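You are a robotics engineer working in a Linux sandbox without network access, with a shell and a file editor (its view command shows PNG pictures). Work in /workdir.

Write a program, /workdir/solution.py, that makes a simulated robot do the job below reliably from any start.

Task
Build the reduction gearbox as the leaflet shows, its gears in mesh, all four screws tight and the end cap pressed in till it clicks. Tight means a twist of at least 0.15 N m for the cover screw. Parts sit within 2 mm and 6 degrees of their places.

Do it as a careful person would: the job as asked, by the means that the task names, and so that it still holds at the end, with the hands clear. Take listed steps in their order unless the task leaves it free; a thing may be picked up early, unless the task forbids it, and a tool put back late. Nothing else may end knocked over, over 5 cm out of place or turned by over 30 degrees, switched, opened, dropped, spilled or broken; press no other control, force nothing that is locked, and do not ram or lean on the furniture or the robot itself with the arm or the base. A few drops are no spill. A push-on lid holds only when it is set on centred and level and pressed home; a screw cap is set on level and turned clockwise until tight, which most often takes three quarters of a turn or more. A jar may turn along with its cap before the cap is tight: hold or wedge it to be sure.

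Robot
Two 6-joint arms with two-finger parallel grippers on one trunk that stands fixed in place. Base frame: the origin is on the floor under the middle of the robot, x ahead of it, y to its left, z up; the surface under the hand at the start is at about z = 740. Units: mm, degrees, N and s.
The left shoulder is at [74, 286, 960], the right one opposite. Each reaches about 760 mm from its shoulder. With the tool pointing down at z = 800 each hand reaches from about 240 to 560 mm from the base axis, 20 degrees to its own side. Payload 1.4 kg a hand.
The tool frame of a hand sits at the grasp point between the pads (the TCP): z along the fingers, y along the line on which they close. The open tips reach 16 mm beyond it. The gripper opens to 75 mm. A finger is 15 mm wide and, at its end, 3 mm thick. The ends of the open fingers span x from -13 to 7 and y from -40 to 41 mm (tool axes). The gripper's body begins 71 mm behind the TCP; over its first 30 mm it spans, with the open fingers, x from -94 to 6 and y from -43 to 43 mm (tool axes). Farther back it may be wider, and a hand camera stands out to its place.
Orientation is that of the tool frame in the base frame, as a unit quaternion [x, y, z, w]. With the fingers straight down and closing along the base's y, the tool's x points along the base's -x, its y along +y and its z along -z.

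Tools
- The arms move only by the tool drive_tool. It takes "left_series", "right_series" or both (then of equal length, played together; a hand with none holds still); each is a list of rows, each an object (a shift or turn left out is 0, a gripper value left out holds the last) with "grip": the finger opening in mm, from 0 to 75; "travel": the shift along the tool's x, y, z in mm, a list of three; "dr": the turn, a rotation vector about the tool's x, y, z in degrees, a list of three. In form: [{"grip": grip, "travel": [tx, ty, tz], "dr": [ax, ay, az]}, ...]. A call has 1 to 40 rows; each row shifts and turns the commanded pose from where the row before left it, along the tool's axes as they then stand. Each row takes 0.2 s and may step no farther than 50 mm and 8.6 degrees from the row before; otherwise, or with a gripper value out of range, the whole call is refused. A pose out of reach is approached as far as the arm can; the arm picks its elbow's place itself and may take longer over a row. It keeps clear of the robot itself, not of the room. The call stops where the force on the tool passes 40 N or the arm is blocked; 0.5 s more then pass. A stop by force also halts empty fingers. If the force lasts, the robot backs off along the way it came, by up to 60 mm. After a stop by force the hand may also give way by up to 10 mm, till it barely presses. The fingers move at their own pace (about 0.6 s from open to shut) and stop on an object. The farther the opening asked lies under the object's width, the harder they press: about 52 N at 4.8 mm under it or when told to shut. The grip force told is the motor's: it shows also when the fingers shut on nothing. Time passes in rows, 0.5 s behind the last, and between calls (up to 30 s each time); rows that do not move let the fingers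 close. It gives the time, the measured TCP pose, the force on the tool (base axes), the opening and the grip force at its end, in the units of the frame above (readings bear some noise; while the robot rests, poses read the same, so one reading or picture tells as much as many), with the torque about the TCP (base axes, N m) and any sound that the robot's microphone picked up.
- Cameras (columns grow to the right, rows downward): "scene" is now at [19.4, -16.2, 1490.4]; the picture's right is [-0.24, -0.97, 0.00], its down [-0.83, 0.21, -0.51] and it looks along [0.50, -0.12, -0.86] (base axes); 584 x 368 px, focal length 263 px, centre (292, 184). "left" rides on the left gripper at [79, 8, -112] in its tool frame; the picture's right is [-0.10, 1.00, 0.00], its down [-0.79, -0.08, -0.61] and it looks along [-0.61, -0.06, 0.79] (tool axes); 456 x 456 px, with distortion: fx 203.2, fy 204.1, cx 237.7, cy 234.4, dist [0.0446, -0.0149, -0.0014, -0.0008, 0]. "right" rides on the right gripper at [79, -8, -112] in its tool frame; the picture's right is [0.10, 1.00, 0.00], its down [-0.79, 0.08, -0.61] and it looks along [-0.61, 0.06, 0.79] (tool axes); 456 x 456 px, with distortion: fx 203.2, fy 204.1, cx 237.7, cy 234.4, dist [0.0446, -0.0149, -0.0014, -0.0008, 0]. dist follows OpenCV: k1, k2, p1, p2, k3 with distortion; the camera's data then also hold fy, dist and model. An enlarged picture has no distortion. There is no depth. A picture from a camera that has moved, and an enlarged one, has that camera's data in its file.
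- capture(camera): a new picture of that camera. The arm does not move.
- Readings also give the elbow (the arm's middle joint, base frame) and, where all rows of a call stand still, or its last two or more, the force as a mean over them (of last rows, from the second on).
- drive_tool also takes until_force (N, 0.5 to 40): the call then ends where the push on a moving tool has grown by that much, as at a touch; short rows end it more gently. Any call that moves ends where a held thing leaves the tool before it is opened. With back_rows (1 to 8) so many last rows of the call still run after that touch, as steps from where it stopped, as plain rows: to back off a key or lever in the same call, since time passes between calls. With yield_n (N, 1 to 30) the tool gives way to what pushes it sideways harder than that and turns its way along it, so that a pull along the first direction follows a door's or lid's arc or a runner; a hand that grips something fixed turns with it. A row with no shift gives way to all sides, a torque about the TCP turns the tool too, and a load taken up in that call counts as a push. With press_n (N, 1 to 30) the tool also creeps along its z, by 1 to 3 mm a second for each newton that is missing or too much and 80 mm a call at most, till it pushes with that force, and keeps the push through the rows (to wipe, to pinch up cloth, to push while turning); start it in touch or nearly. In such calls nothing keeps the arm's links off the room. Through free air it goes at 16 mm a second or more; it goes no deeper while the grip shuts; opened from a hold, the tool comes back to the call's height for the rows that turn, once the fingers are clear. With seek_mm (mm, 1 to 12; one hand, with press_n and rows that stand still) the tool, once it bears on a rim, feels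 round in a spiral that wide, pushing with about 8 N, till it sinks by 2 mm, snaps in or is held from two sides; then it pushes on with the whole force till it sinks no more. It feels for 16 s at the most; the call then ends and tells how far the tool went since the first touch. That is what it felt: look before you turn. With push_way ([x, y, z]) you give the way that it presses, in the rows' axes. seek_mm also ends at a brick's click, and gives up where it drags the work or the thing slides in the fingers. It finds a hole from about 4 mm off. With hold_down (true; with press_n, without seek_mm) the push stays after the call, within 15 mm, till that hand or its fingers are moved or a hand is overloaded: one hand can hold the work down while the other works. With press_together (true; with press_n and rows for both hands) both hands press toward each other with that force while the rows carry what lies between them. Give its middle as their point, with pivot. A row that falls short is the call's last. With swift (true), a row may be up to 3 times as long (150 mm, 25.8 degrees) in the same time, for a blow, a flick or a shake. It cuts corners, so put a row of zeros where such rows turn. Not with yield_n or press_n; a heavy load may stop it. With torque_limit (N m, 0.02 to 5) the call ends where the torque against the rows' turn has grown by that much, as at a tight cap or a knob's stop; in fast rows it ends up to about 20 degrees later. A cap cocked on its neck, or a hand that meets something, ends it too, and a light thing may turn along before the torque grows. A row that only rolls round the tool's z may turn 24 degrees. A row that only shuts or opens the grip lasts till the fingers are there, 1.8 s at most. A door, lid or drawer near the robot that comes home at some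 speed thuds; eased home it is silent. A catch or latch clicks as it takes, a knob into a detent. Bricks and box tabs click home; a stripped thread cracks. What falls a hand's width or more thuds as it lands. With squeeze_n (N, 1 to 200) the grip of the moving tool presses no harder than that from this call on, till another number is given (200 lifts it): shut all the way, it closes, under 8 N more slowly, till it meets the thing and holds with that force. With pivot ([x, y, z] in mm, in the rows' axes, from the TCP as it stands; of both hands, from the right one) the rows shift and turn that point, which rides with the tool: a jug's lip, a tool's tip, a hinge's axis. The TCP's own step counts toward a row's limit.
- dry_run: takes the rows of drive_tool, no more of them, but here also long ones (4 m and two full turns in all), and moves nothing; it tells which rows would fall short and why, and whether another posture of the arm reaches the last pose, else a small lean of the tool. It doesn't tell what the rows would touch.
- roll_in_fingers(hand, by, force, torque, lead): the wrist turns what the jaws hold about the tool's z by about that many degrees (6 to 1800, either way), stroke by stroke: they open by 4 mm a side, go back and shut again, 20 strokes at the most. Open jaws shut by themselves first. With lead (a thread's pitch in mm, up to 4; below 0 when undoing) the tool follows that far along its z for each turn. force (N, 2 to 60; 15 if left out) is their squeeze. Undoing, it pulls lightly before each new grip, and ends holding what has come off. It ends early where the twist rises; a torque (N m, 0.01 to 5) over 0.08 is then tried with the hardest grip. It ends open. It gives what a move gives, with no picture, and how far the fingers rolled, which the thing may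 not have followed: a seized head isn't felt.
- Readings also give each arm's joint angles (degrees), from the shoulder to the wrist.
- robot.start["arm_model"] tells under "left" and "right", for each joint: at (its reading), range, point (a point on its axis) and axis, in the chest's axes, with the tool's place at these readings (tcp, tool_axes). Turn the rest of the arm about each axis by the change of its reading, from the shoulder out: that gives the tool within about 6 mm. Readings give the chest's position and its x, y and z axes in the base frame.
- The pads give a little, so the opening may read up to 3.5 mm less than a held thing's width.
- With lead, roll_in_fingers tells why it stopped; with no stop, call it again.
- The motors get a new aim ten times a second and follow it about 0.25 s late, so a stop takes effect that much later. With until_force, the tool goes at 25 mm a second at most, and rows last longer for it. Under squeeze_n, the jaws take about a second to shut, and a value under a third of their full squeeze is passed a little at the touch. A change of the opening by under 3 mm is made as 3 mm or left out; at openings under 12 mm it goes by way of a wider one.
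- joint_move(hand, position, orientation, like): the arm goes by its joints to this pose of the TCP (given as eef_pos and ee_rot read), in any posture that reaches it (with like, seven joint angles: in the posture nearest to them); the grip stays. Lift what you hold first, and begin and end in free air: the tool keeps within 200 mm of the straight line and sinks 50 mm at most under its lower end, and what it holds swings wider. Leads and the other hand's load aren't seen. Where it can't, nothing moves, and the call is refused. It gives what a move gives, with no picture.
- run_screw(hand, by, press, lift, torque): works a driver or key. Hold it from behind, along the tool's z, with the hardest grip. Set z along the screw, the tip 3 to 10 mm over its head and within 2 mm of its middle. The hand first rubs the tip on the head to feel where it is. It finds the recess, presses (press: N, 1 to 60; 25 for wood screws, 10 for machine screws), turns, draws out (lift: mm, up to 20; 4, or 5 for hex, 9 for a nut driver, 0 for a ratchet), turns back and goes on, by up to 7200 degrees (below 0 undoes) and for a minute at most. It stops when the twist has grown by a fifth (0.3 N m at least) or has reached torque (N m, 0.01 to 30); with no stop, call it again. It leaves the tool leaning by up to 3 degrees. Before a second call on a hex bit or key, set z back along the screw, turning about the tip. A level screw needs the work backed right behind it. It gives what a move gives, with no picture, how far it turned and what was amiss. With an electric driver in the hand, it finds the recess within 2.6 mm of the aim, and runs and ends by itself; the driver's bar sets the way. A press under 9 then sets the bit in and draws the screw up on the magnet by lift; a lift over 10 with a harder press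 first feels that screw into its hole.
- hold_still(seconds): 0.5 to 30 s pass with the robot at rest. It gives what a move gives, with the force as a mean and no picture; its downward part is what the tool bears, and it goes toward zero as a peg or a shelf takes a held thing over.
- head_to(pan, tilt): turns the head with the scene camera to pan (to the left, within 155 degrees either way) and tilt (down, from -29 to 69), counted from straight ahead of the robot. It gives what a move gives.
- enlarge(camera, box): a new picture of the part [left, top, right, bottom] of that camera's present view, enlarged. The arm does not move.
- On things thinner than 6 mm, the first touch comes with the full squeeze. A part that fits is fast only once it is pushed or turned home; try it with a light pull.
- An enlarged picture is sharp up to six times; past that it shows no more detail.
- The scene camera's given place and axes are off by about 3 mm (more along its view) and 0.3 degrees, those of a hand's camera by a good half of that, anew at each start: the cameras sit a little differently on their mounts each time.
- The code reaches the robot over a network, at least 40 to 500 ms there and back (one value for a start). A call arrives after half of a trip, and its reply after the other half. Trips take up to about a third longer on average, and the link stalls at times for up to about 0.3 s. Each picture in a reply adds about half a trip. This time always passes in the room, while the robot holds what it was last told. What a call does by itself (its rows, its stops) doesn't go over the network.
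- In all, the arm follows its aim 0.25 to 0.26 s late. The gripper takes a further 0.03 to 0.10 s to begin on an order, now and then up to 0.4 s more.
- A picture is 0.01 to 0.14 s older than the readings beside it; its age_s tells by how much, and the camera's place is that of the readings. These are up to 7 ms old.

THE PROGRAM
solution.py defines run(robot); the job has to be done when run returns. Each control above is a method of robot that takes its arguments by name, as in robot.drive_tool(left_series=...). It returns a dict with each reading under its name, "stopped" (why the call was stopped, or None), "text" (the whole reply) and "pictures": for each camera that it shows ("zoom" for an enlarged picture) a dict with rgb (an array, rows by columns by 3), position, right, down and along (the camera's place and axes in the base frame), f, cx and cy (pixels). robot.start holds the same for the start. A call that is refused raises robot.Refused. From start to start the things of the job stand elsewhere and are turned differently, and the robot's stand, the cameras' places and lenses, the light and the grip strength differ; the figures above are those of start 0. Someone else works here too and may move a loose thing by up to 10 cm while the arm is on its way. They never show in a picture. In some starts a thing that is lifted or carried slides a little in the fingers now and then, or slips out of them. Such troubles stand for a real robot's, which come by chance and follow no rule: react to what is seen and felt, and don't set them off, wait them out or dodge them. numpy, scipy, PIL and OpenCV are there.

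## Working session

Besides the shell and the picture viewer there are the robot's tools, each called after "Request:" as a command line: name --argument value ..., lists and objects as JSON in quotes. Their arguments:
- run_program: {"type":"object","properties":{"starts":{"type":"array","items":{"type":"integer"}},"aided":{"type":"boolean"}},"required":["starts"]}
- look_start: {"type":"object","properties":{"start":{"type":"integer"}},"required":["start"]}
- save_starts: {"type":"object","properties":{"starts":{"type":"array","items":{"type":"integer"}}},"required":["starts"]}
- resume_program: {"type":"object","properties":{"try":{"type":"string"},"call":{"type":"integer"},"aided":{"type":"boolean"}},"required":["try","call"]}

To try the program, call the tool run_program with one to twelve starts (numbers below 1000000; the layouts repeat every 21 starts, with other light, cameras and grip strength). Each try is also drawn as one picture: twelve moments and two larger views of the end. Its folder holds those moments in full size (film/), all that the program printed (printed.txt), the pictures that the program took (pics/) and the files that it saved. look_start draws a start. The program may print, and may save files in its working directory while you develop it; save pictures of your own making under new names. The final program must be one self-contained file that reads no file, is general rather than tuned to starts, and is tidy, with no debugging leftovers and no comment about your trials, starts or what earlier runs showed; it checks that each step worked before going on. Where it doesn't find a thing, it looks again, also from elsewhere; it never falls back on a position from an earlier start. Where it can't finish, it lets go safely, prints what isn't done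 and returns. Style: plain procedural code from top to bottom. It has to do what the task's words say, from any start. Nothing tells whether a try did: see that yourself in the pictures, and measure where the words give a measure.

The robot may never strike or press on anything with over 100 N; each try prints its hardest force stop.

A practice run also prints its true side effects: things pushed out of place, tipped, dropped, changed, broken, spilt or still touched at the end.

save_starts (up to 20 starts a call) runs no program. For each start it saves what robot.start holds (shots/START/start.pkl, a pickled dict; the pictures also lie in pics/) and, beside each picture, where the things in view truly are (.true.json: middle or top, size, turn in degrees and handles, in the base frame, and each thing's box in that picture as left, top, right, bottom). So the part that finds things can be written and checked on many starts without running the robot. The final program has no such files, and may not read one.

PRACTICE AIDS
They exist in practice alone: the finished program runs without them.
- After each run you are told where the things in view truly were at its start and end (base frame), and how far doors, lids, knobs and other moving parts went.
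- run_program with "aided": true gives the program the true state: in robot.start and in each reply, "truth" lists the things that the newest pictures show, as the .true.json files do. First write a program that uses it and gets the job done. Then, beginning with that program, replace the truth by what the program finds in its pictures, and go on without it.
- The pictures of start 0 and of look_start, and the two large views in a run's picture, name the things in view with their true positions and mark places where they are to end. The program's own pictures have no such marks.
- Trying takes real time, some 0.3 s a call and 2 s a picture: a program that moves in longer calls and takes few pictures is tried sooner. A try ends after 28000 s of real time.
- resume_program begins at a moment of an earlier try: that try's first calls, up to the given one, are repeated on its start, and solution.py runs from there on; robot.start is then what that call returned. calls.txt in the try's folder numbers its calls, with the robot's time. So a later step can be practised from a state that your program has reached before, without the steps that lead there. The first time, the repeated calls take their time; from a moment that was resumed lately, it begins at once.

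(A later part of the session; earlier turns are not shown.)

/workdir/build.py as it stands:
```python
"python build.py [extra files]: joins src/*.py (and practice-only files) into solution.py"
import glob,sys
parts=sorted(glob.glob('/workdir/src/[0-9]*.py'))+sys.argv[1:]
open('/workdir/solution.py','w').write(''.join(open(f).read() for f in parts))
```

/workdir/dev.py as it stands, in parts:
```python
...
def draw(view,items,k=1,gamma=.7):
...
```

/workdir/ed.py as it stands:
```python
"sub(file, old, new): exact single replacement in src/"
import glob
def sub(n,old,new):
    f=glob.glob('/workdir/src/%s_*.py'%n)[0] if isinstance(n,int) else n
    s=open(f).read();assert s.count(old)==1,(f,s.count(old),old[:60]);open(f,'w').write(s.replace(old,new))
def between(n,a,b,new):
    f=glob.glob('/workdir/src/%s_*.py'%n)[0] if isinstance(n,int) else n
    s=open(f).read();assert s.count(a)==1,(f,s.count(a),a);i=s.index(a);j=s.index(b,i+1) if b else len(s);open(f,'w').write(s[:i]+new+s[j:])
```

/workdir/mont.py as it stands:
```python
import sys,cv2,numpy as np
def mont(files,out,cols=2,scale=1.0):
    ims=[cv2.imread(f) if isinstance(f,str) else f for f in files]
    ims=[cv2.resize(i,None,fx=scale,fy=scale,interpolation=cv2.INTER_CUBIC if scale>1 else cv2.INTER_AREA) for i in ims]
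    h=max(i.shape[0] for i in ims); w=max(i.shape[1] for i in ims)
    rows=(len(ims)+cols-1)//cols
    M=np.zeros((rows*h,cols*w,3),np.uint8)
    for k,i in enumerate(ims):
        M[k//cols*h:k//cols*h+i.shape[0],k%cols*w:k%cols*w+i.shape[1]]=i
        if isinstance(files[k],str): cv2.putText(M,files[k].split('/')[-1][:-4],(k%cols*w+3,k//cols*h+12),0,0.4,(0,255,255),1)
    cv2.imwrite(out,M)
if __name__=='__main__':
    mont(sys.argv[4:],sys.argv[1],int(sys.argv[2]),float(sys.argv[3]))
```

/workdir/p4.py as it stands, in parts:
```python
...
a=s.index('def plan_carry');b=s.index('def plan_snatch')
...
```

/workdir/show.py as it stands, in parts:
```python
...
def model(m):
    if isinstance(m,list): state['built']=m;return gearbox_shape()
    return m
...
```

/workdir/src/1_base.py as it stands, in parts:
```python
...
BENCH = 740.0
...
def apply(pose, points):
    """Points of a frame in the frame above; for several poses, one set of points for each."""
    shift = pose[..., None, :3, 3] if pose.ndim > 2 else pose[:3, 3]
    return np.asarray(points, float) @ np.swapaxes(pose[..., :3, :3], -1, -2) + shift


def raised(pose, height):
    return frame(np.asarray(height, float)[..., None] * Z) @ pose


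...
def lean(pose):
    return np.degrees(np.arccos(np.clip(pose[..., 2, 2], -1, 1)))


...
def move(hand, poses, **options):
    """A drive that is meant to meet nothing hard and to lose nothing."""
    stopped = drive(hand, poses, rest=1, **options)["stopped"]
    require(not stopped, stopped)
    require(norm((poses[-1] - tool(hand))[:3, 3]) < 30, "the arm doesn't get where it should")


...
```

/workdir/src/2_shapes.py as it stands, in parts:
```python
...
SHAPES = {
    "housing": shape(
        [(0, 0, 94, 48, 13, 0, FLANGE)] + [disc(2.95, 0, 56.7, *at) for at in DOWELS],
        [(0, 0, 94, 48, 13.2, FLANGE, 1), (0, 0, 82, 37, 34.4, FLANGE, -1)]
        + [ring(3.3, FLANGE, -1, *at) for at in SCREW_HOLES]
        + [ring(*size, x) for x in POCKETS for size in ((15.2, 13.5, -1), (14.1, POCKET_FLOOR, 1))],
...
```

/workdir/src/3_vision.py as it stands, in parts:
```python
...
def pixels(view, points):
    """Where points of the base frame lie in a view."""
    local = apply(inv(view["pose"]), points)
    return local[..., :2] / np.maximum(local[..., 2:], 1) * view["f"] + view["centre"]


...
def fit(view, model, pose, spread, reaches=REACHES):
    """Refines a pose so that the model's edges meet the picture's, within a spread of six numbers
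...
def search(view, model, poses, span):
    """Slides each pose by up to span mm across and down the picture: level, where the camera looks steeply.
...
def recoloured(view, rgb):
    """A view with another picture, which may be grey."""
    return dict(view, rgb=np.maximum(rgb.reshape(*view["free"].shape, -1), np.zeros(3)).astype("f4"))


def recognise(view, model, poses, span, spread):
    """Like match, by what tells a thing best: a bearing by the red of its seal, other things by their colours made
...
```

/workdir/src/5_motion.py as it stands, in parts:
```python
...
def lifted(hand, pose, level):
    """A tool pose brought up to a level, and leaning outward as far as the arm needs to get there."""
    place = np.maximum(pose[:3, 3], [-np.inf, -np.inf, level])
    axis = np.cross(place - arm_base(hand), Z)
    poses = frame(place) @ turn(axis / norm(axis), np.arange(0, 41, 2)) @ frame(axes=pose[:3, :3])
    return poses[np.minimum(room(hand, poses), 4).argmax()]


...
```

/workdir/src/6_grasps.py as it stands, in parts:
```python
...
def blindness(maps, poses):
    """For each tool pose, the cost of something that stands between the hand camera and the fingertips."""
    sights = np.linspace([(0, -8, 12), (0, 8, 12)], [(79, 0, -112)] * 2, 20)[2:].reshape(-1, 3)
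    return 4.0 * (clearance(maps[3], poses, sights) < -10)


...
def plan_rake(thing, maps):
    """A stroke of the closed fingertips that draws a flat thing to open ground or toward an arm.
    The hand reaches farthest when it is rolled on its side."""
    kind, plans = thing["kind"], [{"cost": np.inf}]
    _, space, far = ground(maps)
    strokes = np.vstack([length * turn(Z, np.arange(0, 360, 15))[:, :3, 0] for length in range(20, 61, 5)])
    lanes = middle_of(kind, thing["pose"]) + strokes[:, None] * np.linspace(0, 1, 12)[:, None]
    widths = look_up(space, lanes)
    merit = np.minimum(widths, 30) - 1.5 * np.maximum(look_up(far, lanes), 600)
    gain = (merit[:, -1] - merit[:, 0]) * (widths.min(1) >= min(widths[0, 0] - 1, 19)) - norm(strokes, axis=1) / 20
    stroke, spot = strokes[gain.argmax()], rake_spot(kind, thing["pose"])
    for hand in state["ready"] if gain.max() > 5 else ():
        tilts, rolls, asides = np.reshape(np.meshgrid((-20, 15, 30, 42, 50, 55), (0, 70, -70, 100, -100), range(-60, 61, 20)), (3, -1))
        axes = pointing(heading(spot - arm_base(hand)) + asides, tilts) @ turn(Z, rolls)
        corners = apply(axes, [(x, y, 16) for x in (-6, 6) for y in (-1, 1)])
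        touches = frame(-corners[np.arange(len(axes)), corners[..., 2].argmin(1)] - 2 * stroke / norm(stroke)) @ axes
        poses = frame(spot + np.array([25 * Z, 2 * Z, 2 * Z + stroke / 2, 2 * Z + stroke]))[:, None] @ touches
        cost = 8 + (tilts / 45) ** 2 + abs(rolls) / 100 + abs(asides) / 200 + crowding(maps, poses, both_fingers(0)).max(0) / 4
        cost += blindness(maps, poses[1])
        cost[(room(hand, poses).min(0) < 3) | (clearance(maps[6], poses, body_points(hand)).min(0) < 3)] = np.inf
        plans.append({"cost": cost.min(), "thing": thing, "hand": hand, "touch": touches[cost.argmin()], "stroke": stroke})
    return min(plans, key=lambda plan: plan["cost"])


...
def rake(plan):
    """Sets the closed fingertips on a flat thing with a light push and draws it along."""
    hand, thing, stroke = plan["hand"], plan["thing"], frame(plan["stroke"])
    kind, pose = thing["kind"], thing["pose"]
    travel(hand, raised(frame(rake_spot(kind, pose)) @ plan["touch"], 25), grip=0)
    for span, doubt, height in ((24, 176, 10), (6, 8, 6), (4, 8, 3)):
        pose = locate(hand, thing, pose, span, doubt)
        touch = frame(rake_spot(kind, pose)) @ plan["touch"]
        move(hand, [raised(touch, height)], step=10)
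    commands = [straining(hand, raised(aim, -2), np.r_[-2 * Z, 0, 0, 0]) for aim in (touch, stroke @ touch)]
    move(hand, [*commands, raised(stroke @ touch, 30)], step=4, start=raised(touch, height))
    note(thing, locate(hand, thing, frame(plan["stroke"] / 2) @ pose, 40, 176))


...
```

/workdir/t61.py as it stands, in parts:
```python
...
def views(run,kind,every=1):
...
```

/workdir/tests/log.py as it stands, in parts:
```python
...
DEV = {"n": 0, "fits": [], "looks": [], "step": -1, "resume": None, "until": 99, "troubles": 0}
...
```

View /workdir/v/a.png

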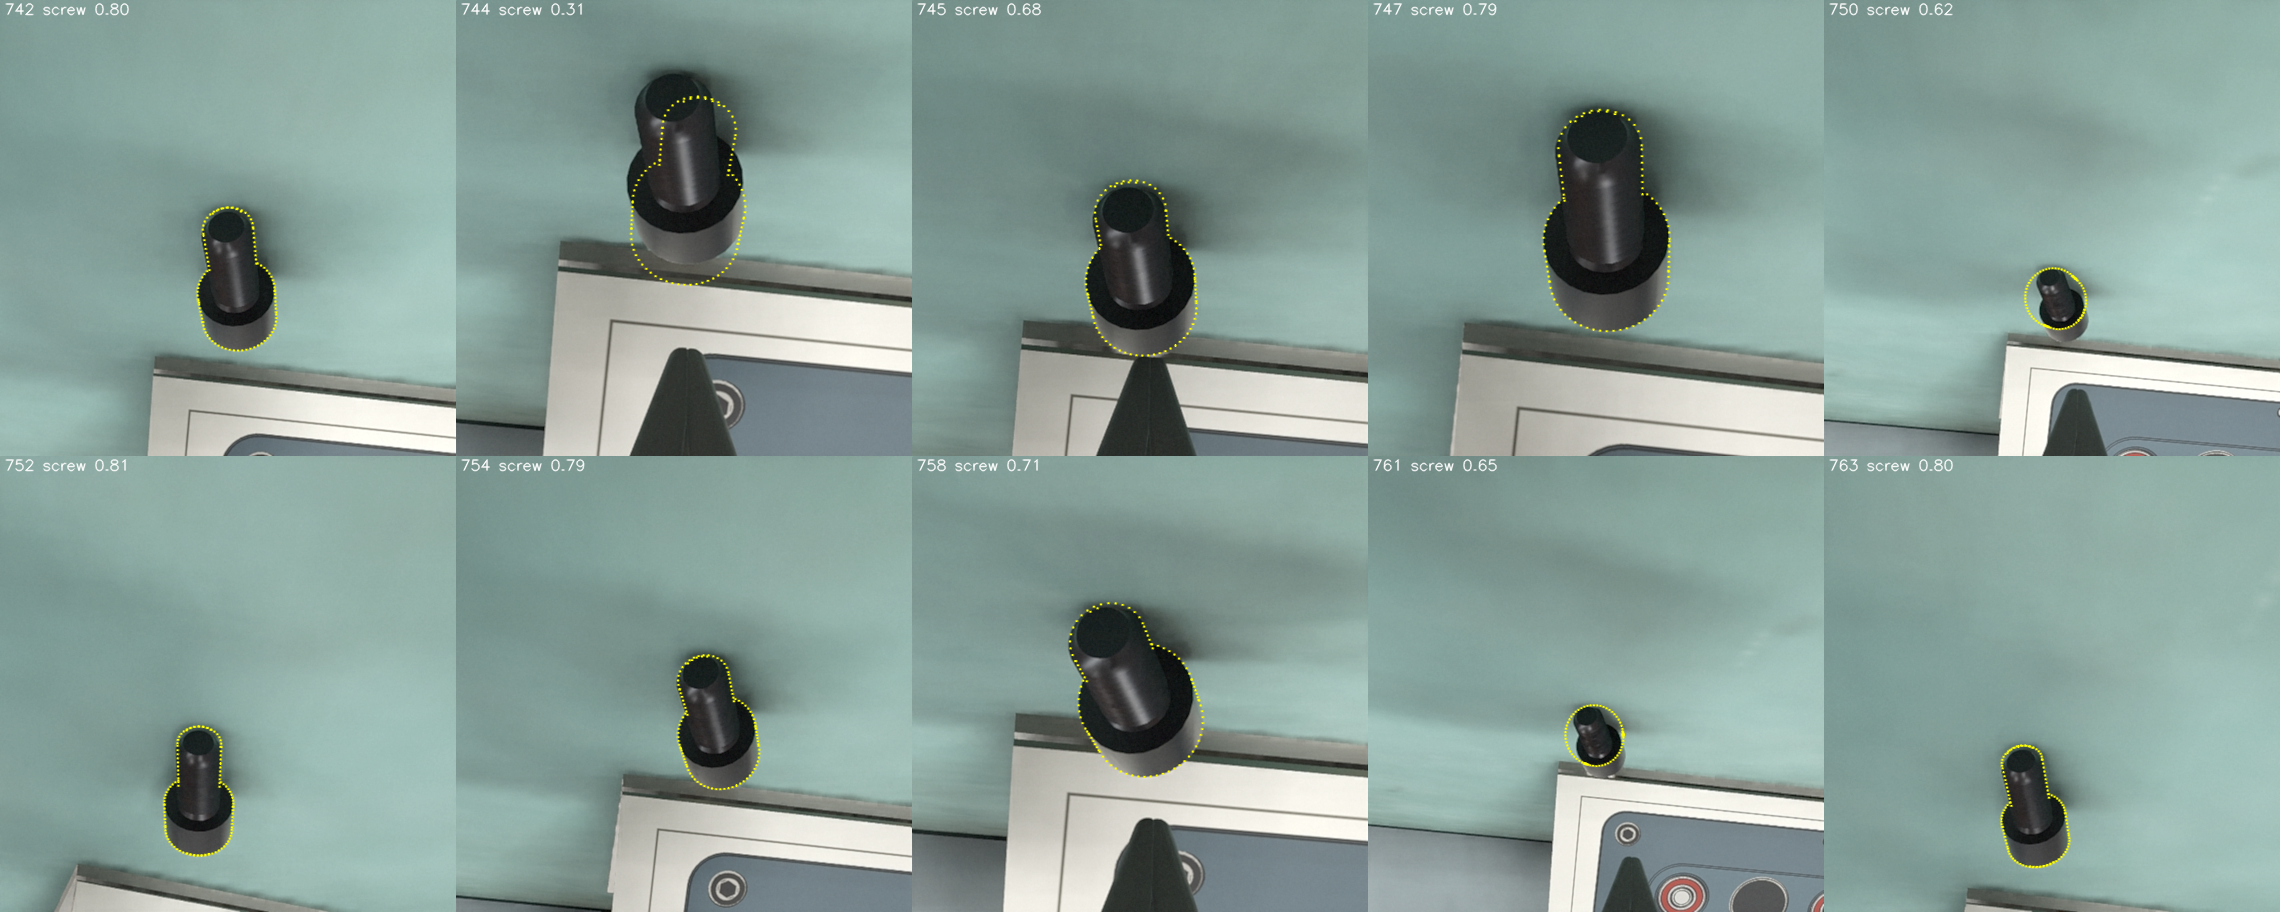

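```bash
cd /workdir && python - <<'E'
from ed import *
sub(6,'''        tilts, rolls, asides = np.reshape(np.meshgrid((-20, 15, 30, 42, 50, 55), (0, 70, -70, 100, -100), range(-60, 61, 20)), (3, -1))
''','''        choices = (-20, 15, 30, 42, 50, 55), (0, 70, -70, 100, -100), range(-60, 61, 20), (2, 7)[:1 + (kind == "screw")]
        tilts, rolls, asides, behinds = np.reshape(np.meshgrid(*choices), (4, -1))
''')
sub(6,'''- 2 * stroke / norm(stroke)) @ axes''','''- np.outer(behinds, stroke / norm(stroke))) @ axes''')
sub(6,'''        cost += blindness(maps, poses[1])
''','''        cost += blindness(maps, poses[1]) - (behinds > 2)
''')
sub(6,'''    move(hand, [*commands, raised(stroke @ touch, 30)], step=4''','''    move(hand, [raised(touch, -2), *commands, raised(stroke @ touch, 30)], step=4''')
E
cat > tests/e.py <<'E'
DEV["resume"] = ("045_start141", 14); DEV["until"] = 14
def insert(*a): raise KeyError("done")
E
python build.py tests/log.py tests/e.py
```

```text
(no output)
```

Request:
resume_program --try "045_start141" --call 739

```text
start 141: the program ran to its end; ended at 1666 s after 41 calls; force stops 0; side effects: gb screw1 is still touched; picture: runs/046_start141/film.png
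truly, at the start (base frame, mm): gearbox housing middle [492.0, -133.0, 769.0], turned -141.0 degrees; sealed bearing middle [543.0, 46.0, 744.0], turned 93.0 degrees; sealed bearing middle [412.0, 130.0, 744.0], turned 179.0 degrees; sealed bearing middle [526.0, 286.0, 744.0], turned 8.0 degrees; sealed bearing middle [700.0, 113.0, 744.0], turned 107.0 degrees; sealed bearing middle [597.0, 25.0, 744.0], turned -114.0 degrees; sealed bearing middle [491.0, 45.0, 744.0], turned 28.0 degrees; output shaft middle [503.0, 141.0, 780.0], turned -34.0 degrees; cluster gear shaft middle [653.0, -53.0, 768.0], turned 167.0 degrees; input pinion shaft middle [740.0, 232.0, 780.0], turned -36.0 degrees; gearbox cover middle [700.0, -443.0, 749.0], turned -176.0 degrees; end cap middle [582.0, -296.0, 746.0], turned 113.0 degrees; cover screw middle [735.0, -246.0, 745.0], turned 140.0 degrees; cover screw middle [450.0, -328.0, 756.0], turned -90.0 degrees; cover screw middle [471.0, -389.0, 745.0], turned -49.0 degrees; cover screw middle [469.0, -498.0, 745.0], turned -176.0 degrees
truly, at the end (base frame, mm): gearbox housing middle [443.0, -74.0, 769.0], turned -95.0 degrees; sealed bearing middle [443.0, -74.0, 800.0], turned 61.0 degrees; sealed bearing middle [439.0, -119.0, 751.0], turned 99.0 degrees; output shaft middle [447.0, -29.0, 788.0], turned -54.0 degrees; cluster gear shaft middle [444.0, -74.0, 776.0], turned 163.0 degrees; input pinion shaft middle [439.0, -119.0, 788.0], turned -88.0 degrees; gearbox cover middle [443.0, -74.0, 799.0], turned -95.0 degrees; end cap middle [406.0, -483.0, 746.0], turned 83.0 degrees; cover screw middle [429.0, 115.0, 745.0], turned -176.0 degrees; cover screw middle [471.0, -157.0, 794.0], turned -87.0 degrees;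 cover screw middle [485.0, 2.0, 794.0], turned -25.0 degrees; cover screw middle [401.0, -151.0, 794.0], turned -105.0 degrees
d(*a)
                ~~~^^^^
  File "solution.py", line 1842, in install
    insert(plan["hand"], seat, descent)
    ~~~~~~^^^^^^^^^^^^^^^^^^^^^^^^^^^^^
  File "solution.py", line 2078, in insert
    def insert(*a): raise KeyError("done")
                    ^^^^^^^^^^^^^^^^^^^^^^
KeyError: 'done'
```

```bash
cd /workdir && grep -v "   look" runs/046_start141/log.txt | head -30 | cut -c1-190
```

```text
[739 1572s] ==== STEP 14 screw
[739 1572s]  plan screw [ 731. -235.  743.] lean 78 left cost inf final w 13 gap 6 tilts -78 0 0.4s
[739 1572s]  SNATCH [ 731. -235.  743.] cost inf
[739 1572s]  RAKE plan [ 731. -235.  743.] cost 8.49 right [-60.   0.   0.] tilt 55
[739 1572s]  RAKE screw
[747 1595s]    strain [-0. -0. -2.  0.  0.  0.] at [ 748.5 -232.7  771.6] aim-here [ 0.9  0.5 -4.2] 0.2 F [-1.8, 0.9, -0.4] open 0.0
[747 1595s]    strain [-0. -0. -2.  0.  0.  0.] at [ 748.5 -232.7  771.6] aim-here [-59.1   0.5  -4.2] 0.2 F [-1.8, 0.9, -0.4] open 0.0
[749 1603s]  RAKED [-28.4  -5.4   0. ]
[749 1603s]  plan screw [ 725. -239.  743.] lean 77 right cost 2.49 final w 13 gap 6 tilts 42 -35 0.7s
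[749 1603s]  PICK screw right
[755 1613s]   REPLAN
[755 1613s]  plan screw [ 709. -237.  744.] lean 82 right cost 2.13 final w 13 gap 6 tilts 47 -35 0.5s
[755 1613s]  PICK screw right
[757 1616s]   REPLAN
[757 1616s]  plan screw [ 675. -243.  744.] lean 80 right cost 6.90 stage [419. 111. 744.] lean 80 w 13 gap 6 tilts 41 41 2.0s
[757 1616s]  PICK screw right
[763 1628s]   picked 11.6 57.9 [-0.  -0.   1.1  0.1 -0.1  0.1]
[763 1628s]  SET DOWN [419. 111. 744.] lean 80
[767 1635s]   let go 11.6
[769 1638s]  plan screw [419. 111. 744.] lean 80 left cost 2.94 final w 13 gap 6 tilts 30 -50 2.5s
[769 1638s]  PICK screw left
[780 1666s]   picked 11.5 57.8 [-1.3 -0.  -2.   0.   0.4  0.4]
[780 1666s] Traceback Traceback (most recent call last):
  File "solution.py", line 1976, in f
    try: return old(*a)
                ~~~^^^^
  File "solution.py", line 1842, in install
    insert(plan["hand"], seat, descent)
    ~~~~~~^^^^^^^^^^^^^^^^^^^^^^^^^^^^^
  File "solution.py", line 2078, in insert
```

```bash
cd /workdir && sed -n 10,24p runs/046_start141/log.txt | cut -c1-150; python show.py 046_141 749-759 c5 k0.7
```

```text
[747 1595s]    strain [-0. -0. -2.  0.  0.  0.] at [ 748.5 -232.7  771.6] aim-here [-59.1   0.5  -4.2] 0.2 F [-1.8, 0.9, -0.4] open 0.0
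[749 1603s]    look r screw q 0.91 [  12.    -7.    19.3 -157.5    2.2   34.7]
[749 1603s]  RAKED [-28.4  -5.4   0. ]
[749 1603s]  plan screw [ 725. -239.  743.] lean 77 right cost 2.49 final w 13 gap 6 tilts 42 -35 0.7s
[749 1603s]  PICK screw right
[751 1608s]    look r screw q 0.44 [ 2.1 -1.9 13.  -8.6  0.8  1.8]
[753 1611s]    look r screw q 0.53 [-1.1  2.3  3.  -1.3  1.1  0. ]
[755 1613s]    look r screw q 0.52 [-1.3 -0.4  1.4 -1.5  3.3 -0. ]
[755 1613s]   REPLAN
[755 1613s]  plan screw [ 709. -237.  744.] lean 82 right cost 2.13 final w 13 gap 6 tilts 47 -35 0.5s
[755 1613s]  PICK screw right
[757 1616s]    look r screw q 0.74 [  4.3   2.1  33.7 173.   -2.7 -27.3]
[757 1616s]   REPLAN
[757 1616s]  plan screw [ 675. -243.  744.] lean 80 right cost 6.90 stage [419. 111. 744.] lean 80 w 13 gap 6 tilts 41 41 2.0s
[757 1616s]  PICK screw right
```

View /workdir/v/a.png

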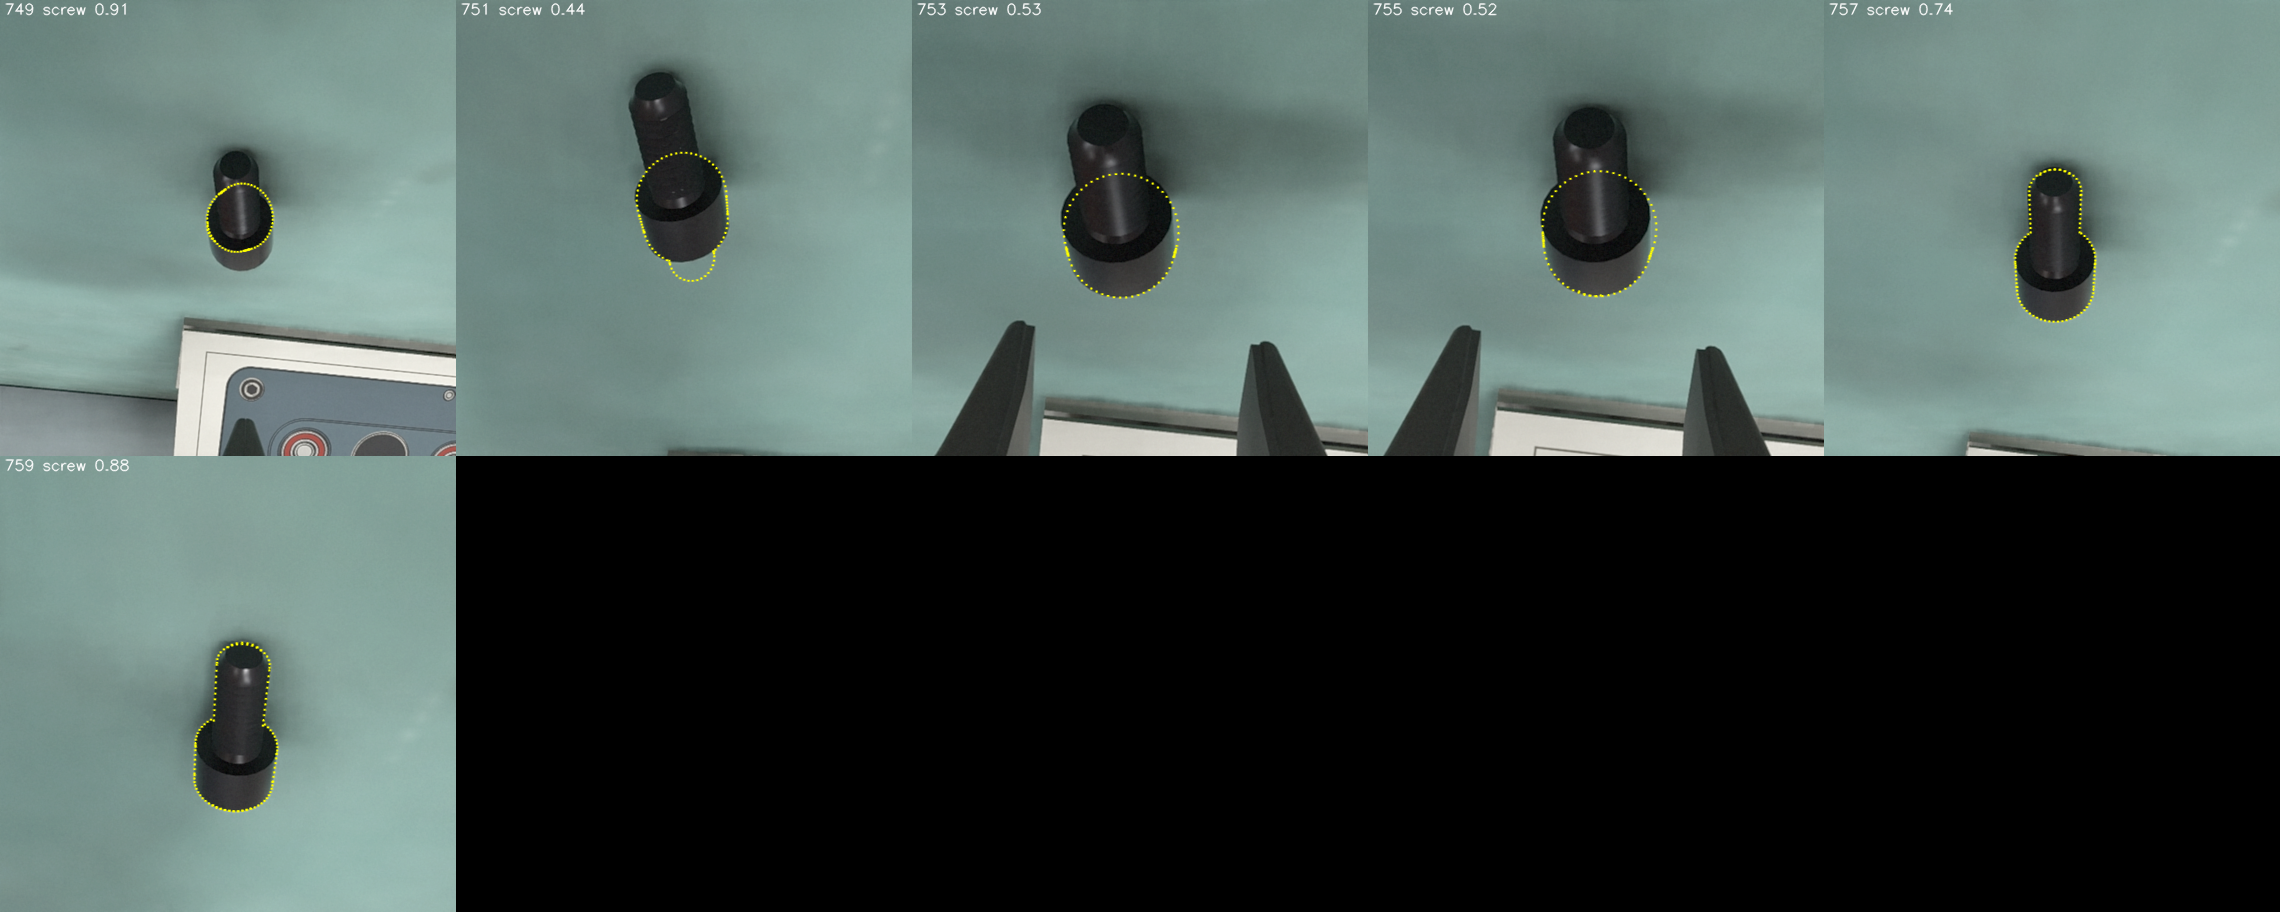

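```bash
cd /workdir && cat t61.py; cat dev.py
```

```text
"regression of screw looks with another colour mix"
from dev import *
import dev
def views(run,kind,every=1):
    F=pickle.load(open(run+'/fits.pkl','rb'));L=pickle.load(open(run+'/looks.pkl','rb'));Z_=zoom_files(run);first={}
    for x in F: first.setdefault(x[0],x)
    for n,poses,(span,spread) in L:
        x=first.get(n)
        if x is None or x[1]!=kind or n not in Z_: continue
        rgb=cv2.GaussianBlur(cv2.imread(Z_[n])[:,:,::-1].astype('f4'),(0,0),.7)
        free=np.unpackbits(x[8])[:rgb.shape[0]*rgb.shape[1]].reshape(rgb.shape[:2]).astype('f4')
        yield n,dict(rgb=rgb,pose=x[2],f=x[3],centre=x[4],free=free),poses,span,spread
if __name__=='__main__':
  ims=[];tot=[]
  for run in sorted(glob.glob('runs/034_start*')):
    for n,v,poses,span,spread in views(run,'screw'):
        if poses[0][2,3]>775: continue
        rgb=v['rgb'];m=SHAPES['screw']
        a=match(recoloured(v,3*rgb-2*rgb.mean(2,keepdims=True)),m,poses,span,spread)
        b=match(recoloured(v,3*rgb-2*rgb.mean(2,keepdims=True)+5*np.maximum(rgb[...,2:]-1.1*rgb[...,1:2],0)),m,poses,span,spread)
        d=norm(middle_of('screw',a[0])-middle_of('screw',b[0]));tot.append((a[1],b[1],d))
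        if d>1.5 or abs(a[1]-b[1])>.12:
            print(run[5:],n,'%.2f %.2f d %.1f'%(a[1],b[1],d),'lean %.0f'%lean(poses[0]))
            if d>1.5: ims+=[draw(v,[('screw',a[0])],.5),draw(v,[('screw',b[0])],.5)]
  print(len(tot),np.mean(tot,0));mont(ims[:36],'v/a.png',6,1)
"Development helpers: loads the program's parts without its run()."
import glob,pickle,sys,time
for _f in sorted(glob.glob('/workdir/src/[0-8]*.py')): exec(compile(open(_f).read(),_f,'exec'))
from mont import mont
np.set_printoptions(suppress=True,precision=2,linewidth=170)
def draw(view,items,k=1,gamma=.7):
    im=(255*(np.clip(view['rgb'][:,:,::-1],0,255)/255)**gamma).astype('u1')
    im=cv2.resize(im,None,fx=k,fy=k,interpolation=cv2.INTER_CUBIC)
    for kind,pose in items:
        _,at,n,pol=visible_edges(view,SHAPES[kind] if isinstance(kind,str) else kind,pose,True)
        for u,s in zip((at+.5)*k-.5,in_sight(view,at)):
            if abs(u).max()<5000: cv2.circle(im,tuple((u*16).astype(int)),9,(0,255,255) if s else (255,0,255),-1,cv2.LINE_AA,4)
    return im

import gzip
def log(*a): print(*a)
def load_state(p):
    n,k=pickle.load(gzip.open(glob.glob('/workdir/runs/'+p.replace('_','_start',1)+'.pkl.gz')[0],'rb'));state.update(k);return n
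import json,os
def zoom_files(run):
    ns=[int(l.split()[0]) for l in open(run+'/calls.txt') if 'enlarge' in l];fs=sorted(glob.glob(run+'/pics/*_zoom.png'),key=lambda f:int(os.path.basename(f).split('_')[0]))
    return dict(zip(ns[::-1],fs[::-1]))
def saved_view(run,n):
    f=zoom_files('/workdir/runs/'+run.replace('_','_start'))[n];j=json.load(open(f[:-4]+'.json'));j['rgb']=cv2.imread(f)[:,:,::-1];return as_view(j)
```

```bash
cd /workdir && cat > t67.py <<'E'
from t61 import *
def new(view, model, poses, span, spread):
    rgb=view['rgb'];strong = 3 * rgb - 2 * rgb.mean(2, keepdims=True)+5 * np.maximum(rgb[..., 2:] - 1.1 * rgb[..., 1:2], 0)
    vivid=recoloured(view,strong)
    found=search(vivid,model,poses,span)
    fits=[fit(vivid,model,p,spread) for p in found[:8]+[poses[0]]]
    return max(fits,key=lambda r:r[1]*norm(np.ptp(pixels(view,apply(r[0],model['points'])),axis=0)))
ims=[];tot=[]
for run in sorted(glob.glob('runs/034_start*')+glob.glob('runs/042_start*')+glob.glob('runs/04[56]_start*')):
    for n,v,poses,span,spread in views(run,'screw'):
        if poses[0][2,3]>775 or lean(poses[0])<45 or len(poses)<10 or np.ndim(span): continue
        m=SHAPES['screw'];a=recognise(v,m,poses,span,spread);b=new(v,m,poses,span,spread)
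        d=norm(a[0][:3,3]-b[0][:3,3]);tot.append((a[1],b[1],d))
        if d>3:
            print(run[5:],n,'%.2f %.2f d %.1f'%(a[1],b[1],d),'lean %.0f'%lean(poses[0]))
            ims+=[draw(v,[('screw',a[0])],.5),draw(v,[('screw',b[0])],.5)]
print(len(tot),np.mean(tot,0));mont(ims[:48],'v/a.png',8,1)
E
time python t67.py
```

```text
034_start109 629 0.27 0.27 d 9.7 lean 78
045_start141 772 0.58 0.53 d 19.7 lean 78
045_start141 783 0.55 0.53 d 23.1 lean 78
150 [0.82 0.82 0.36]
real	3m51.135s
user	3m49.878s
sys	0m0.536s
```

View /workdir/v/a.png

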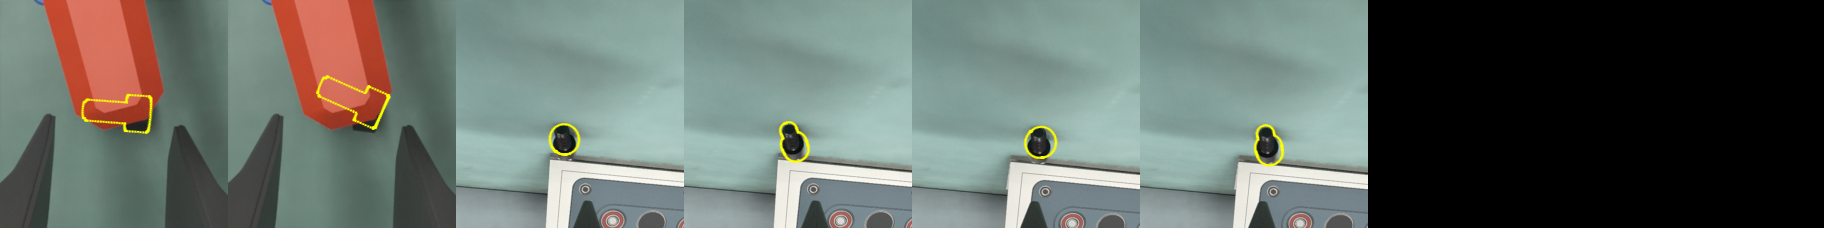

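```bash
cd /workdir && python - <<'E'
from ed import *
sub(6,'''raised(stroke @ touch, 30)], step=4, start=raised(touch, height))
''','''raised(stroke @ touch, 20)], step=4, start=raised(touch, height))
    move(hand, [lifted(hand, stroke @ touch, BENCH + 110)])
''')
E
python build.py tests/log.py
```

```text
(no output)
```

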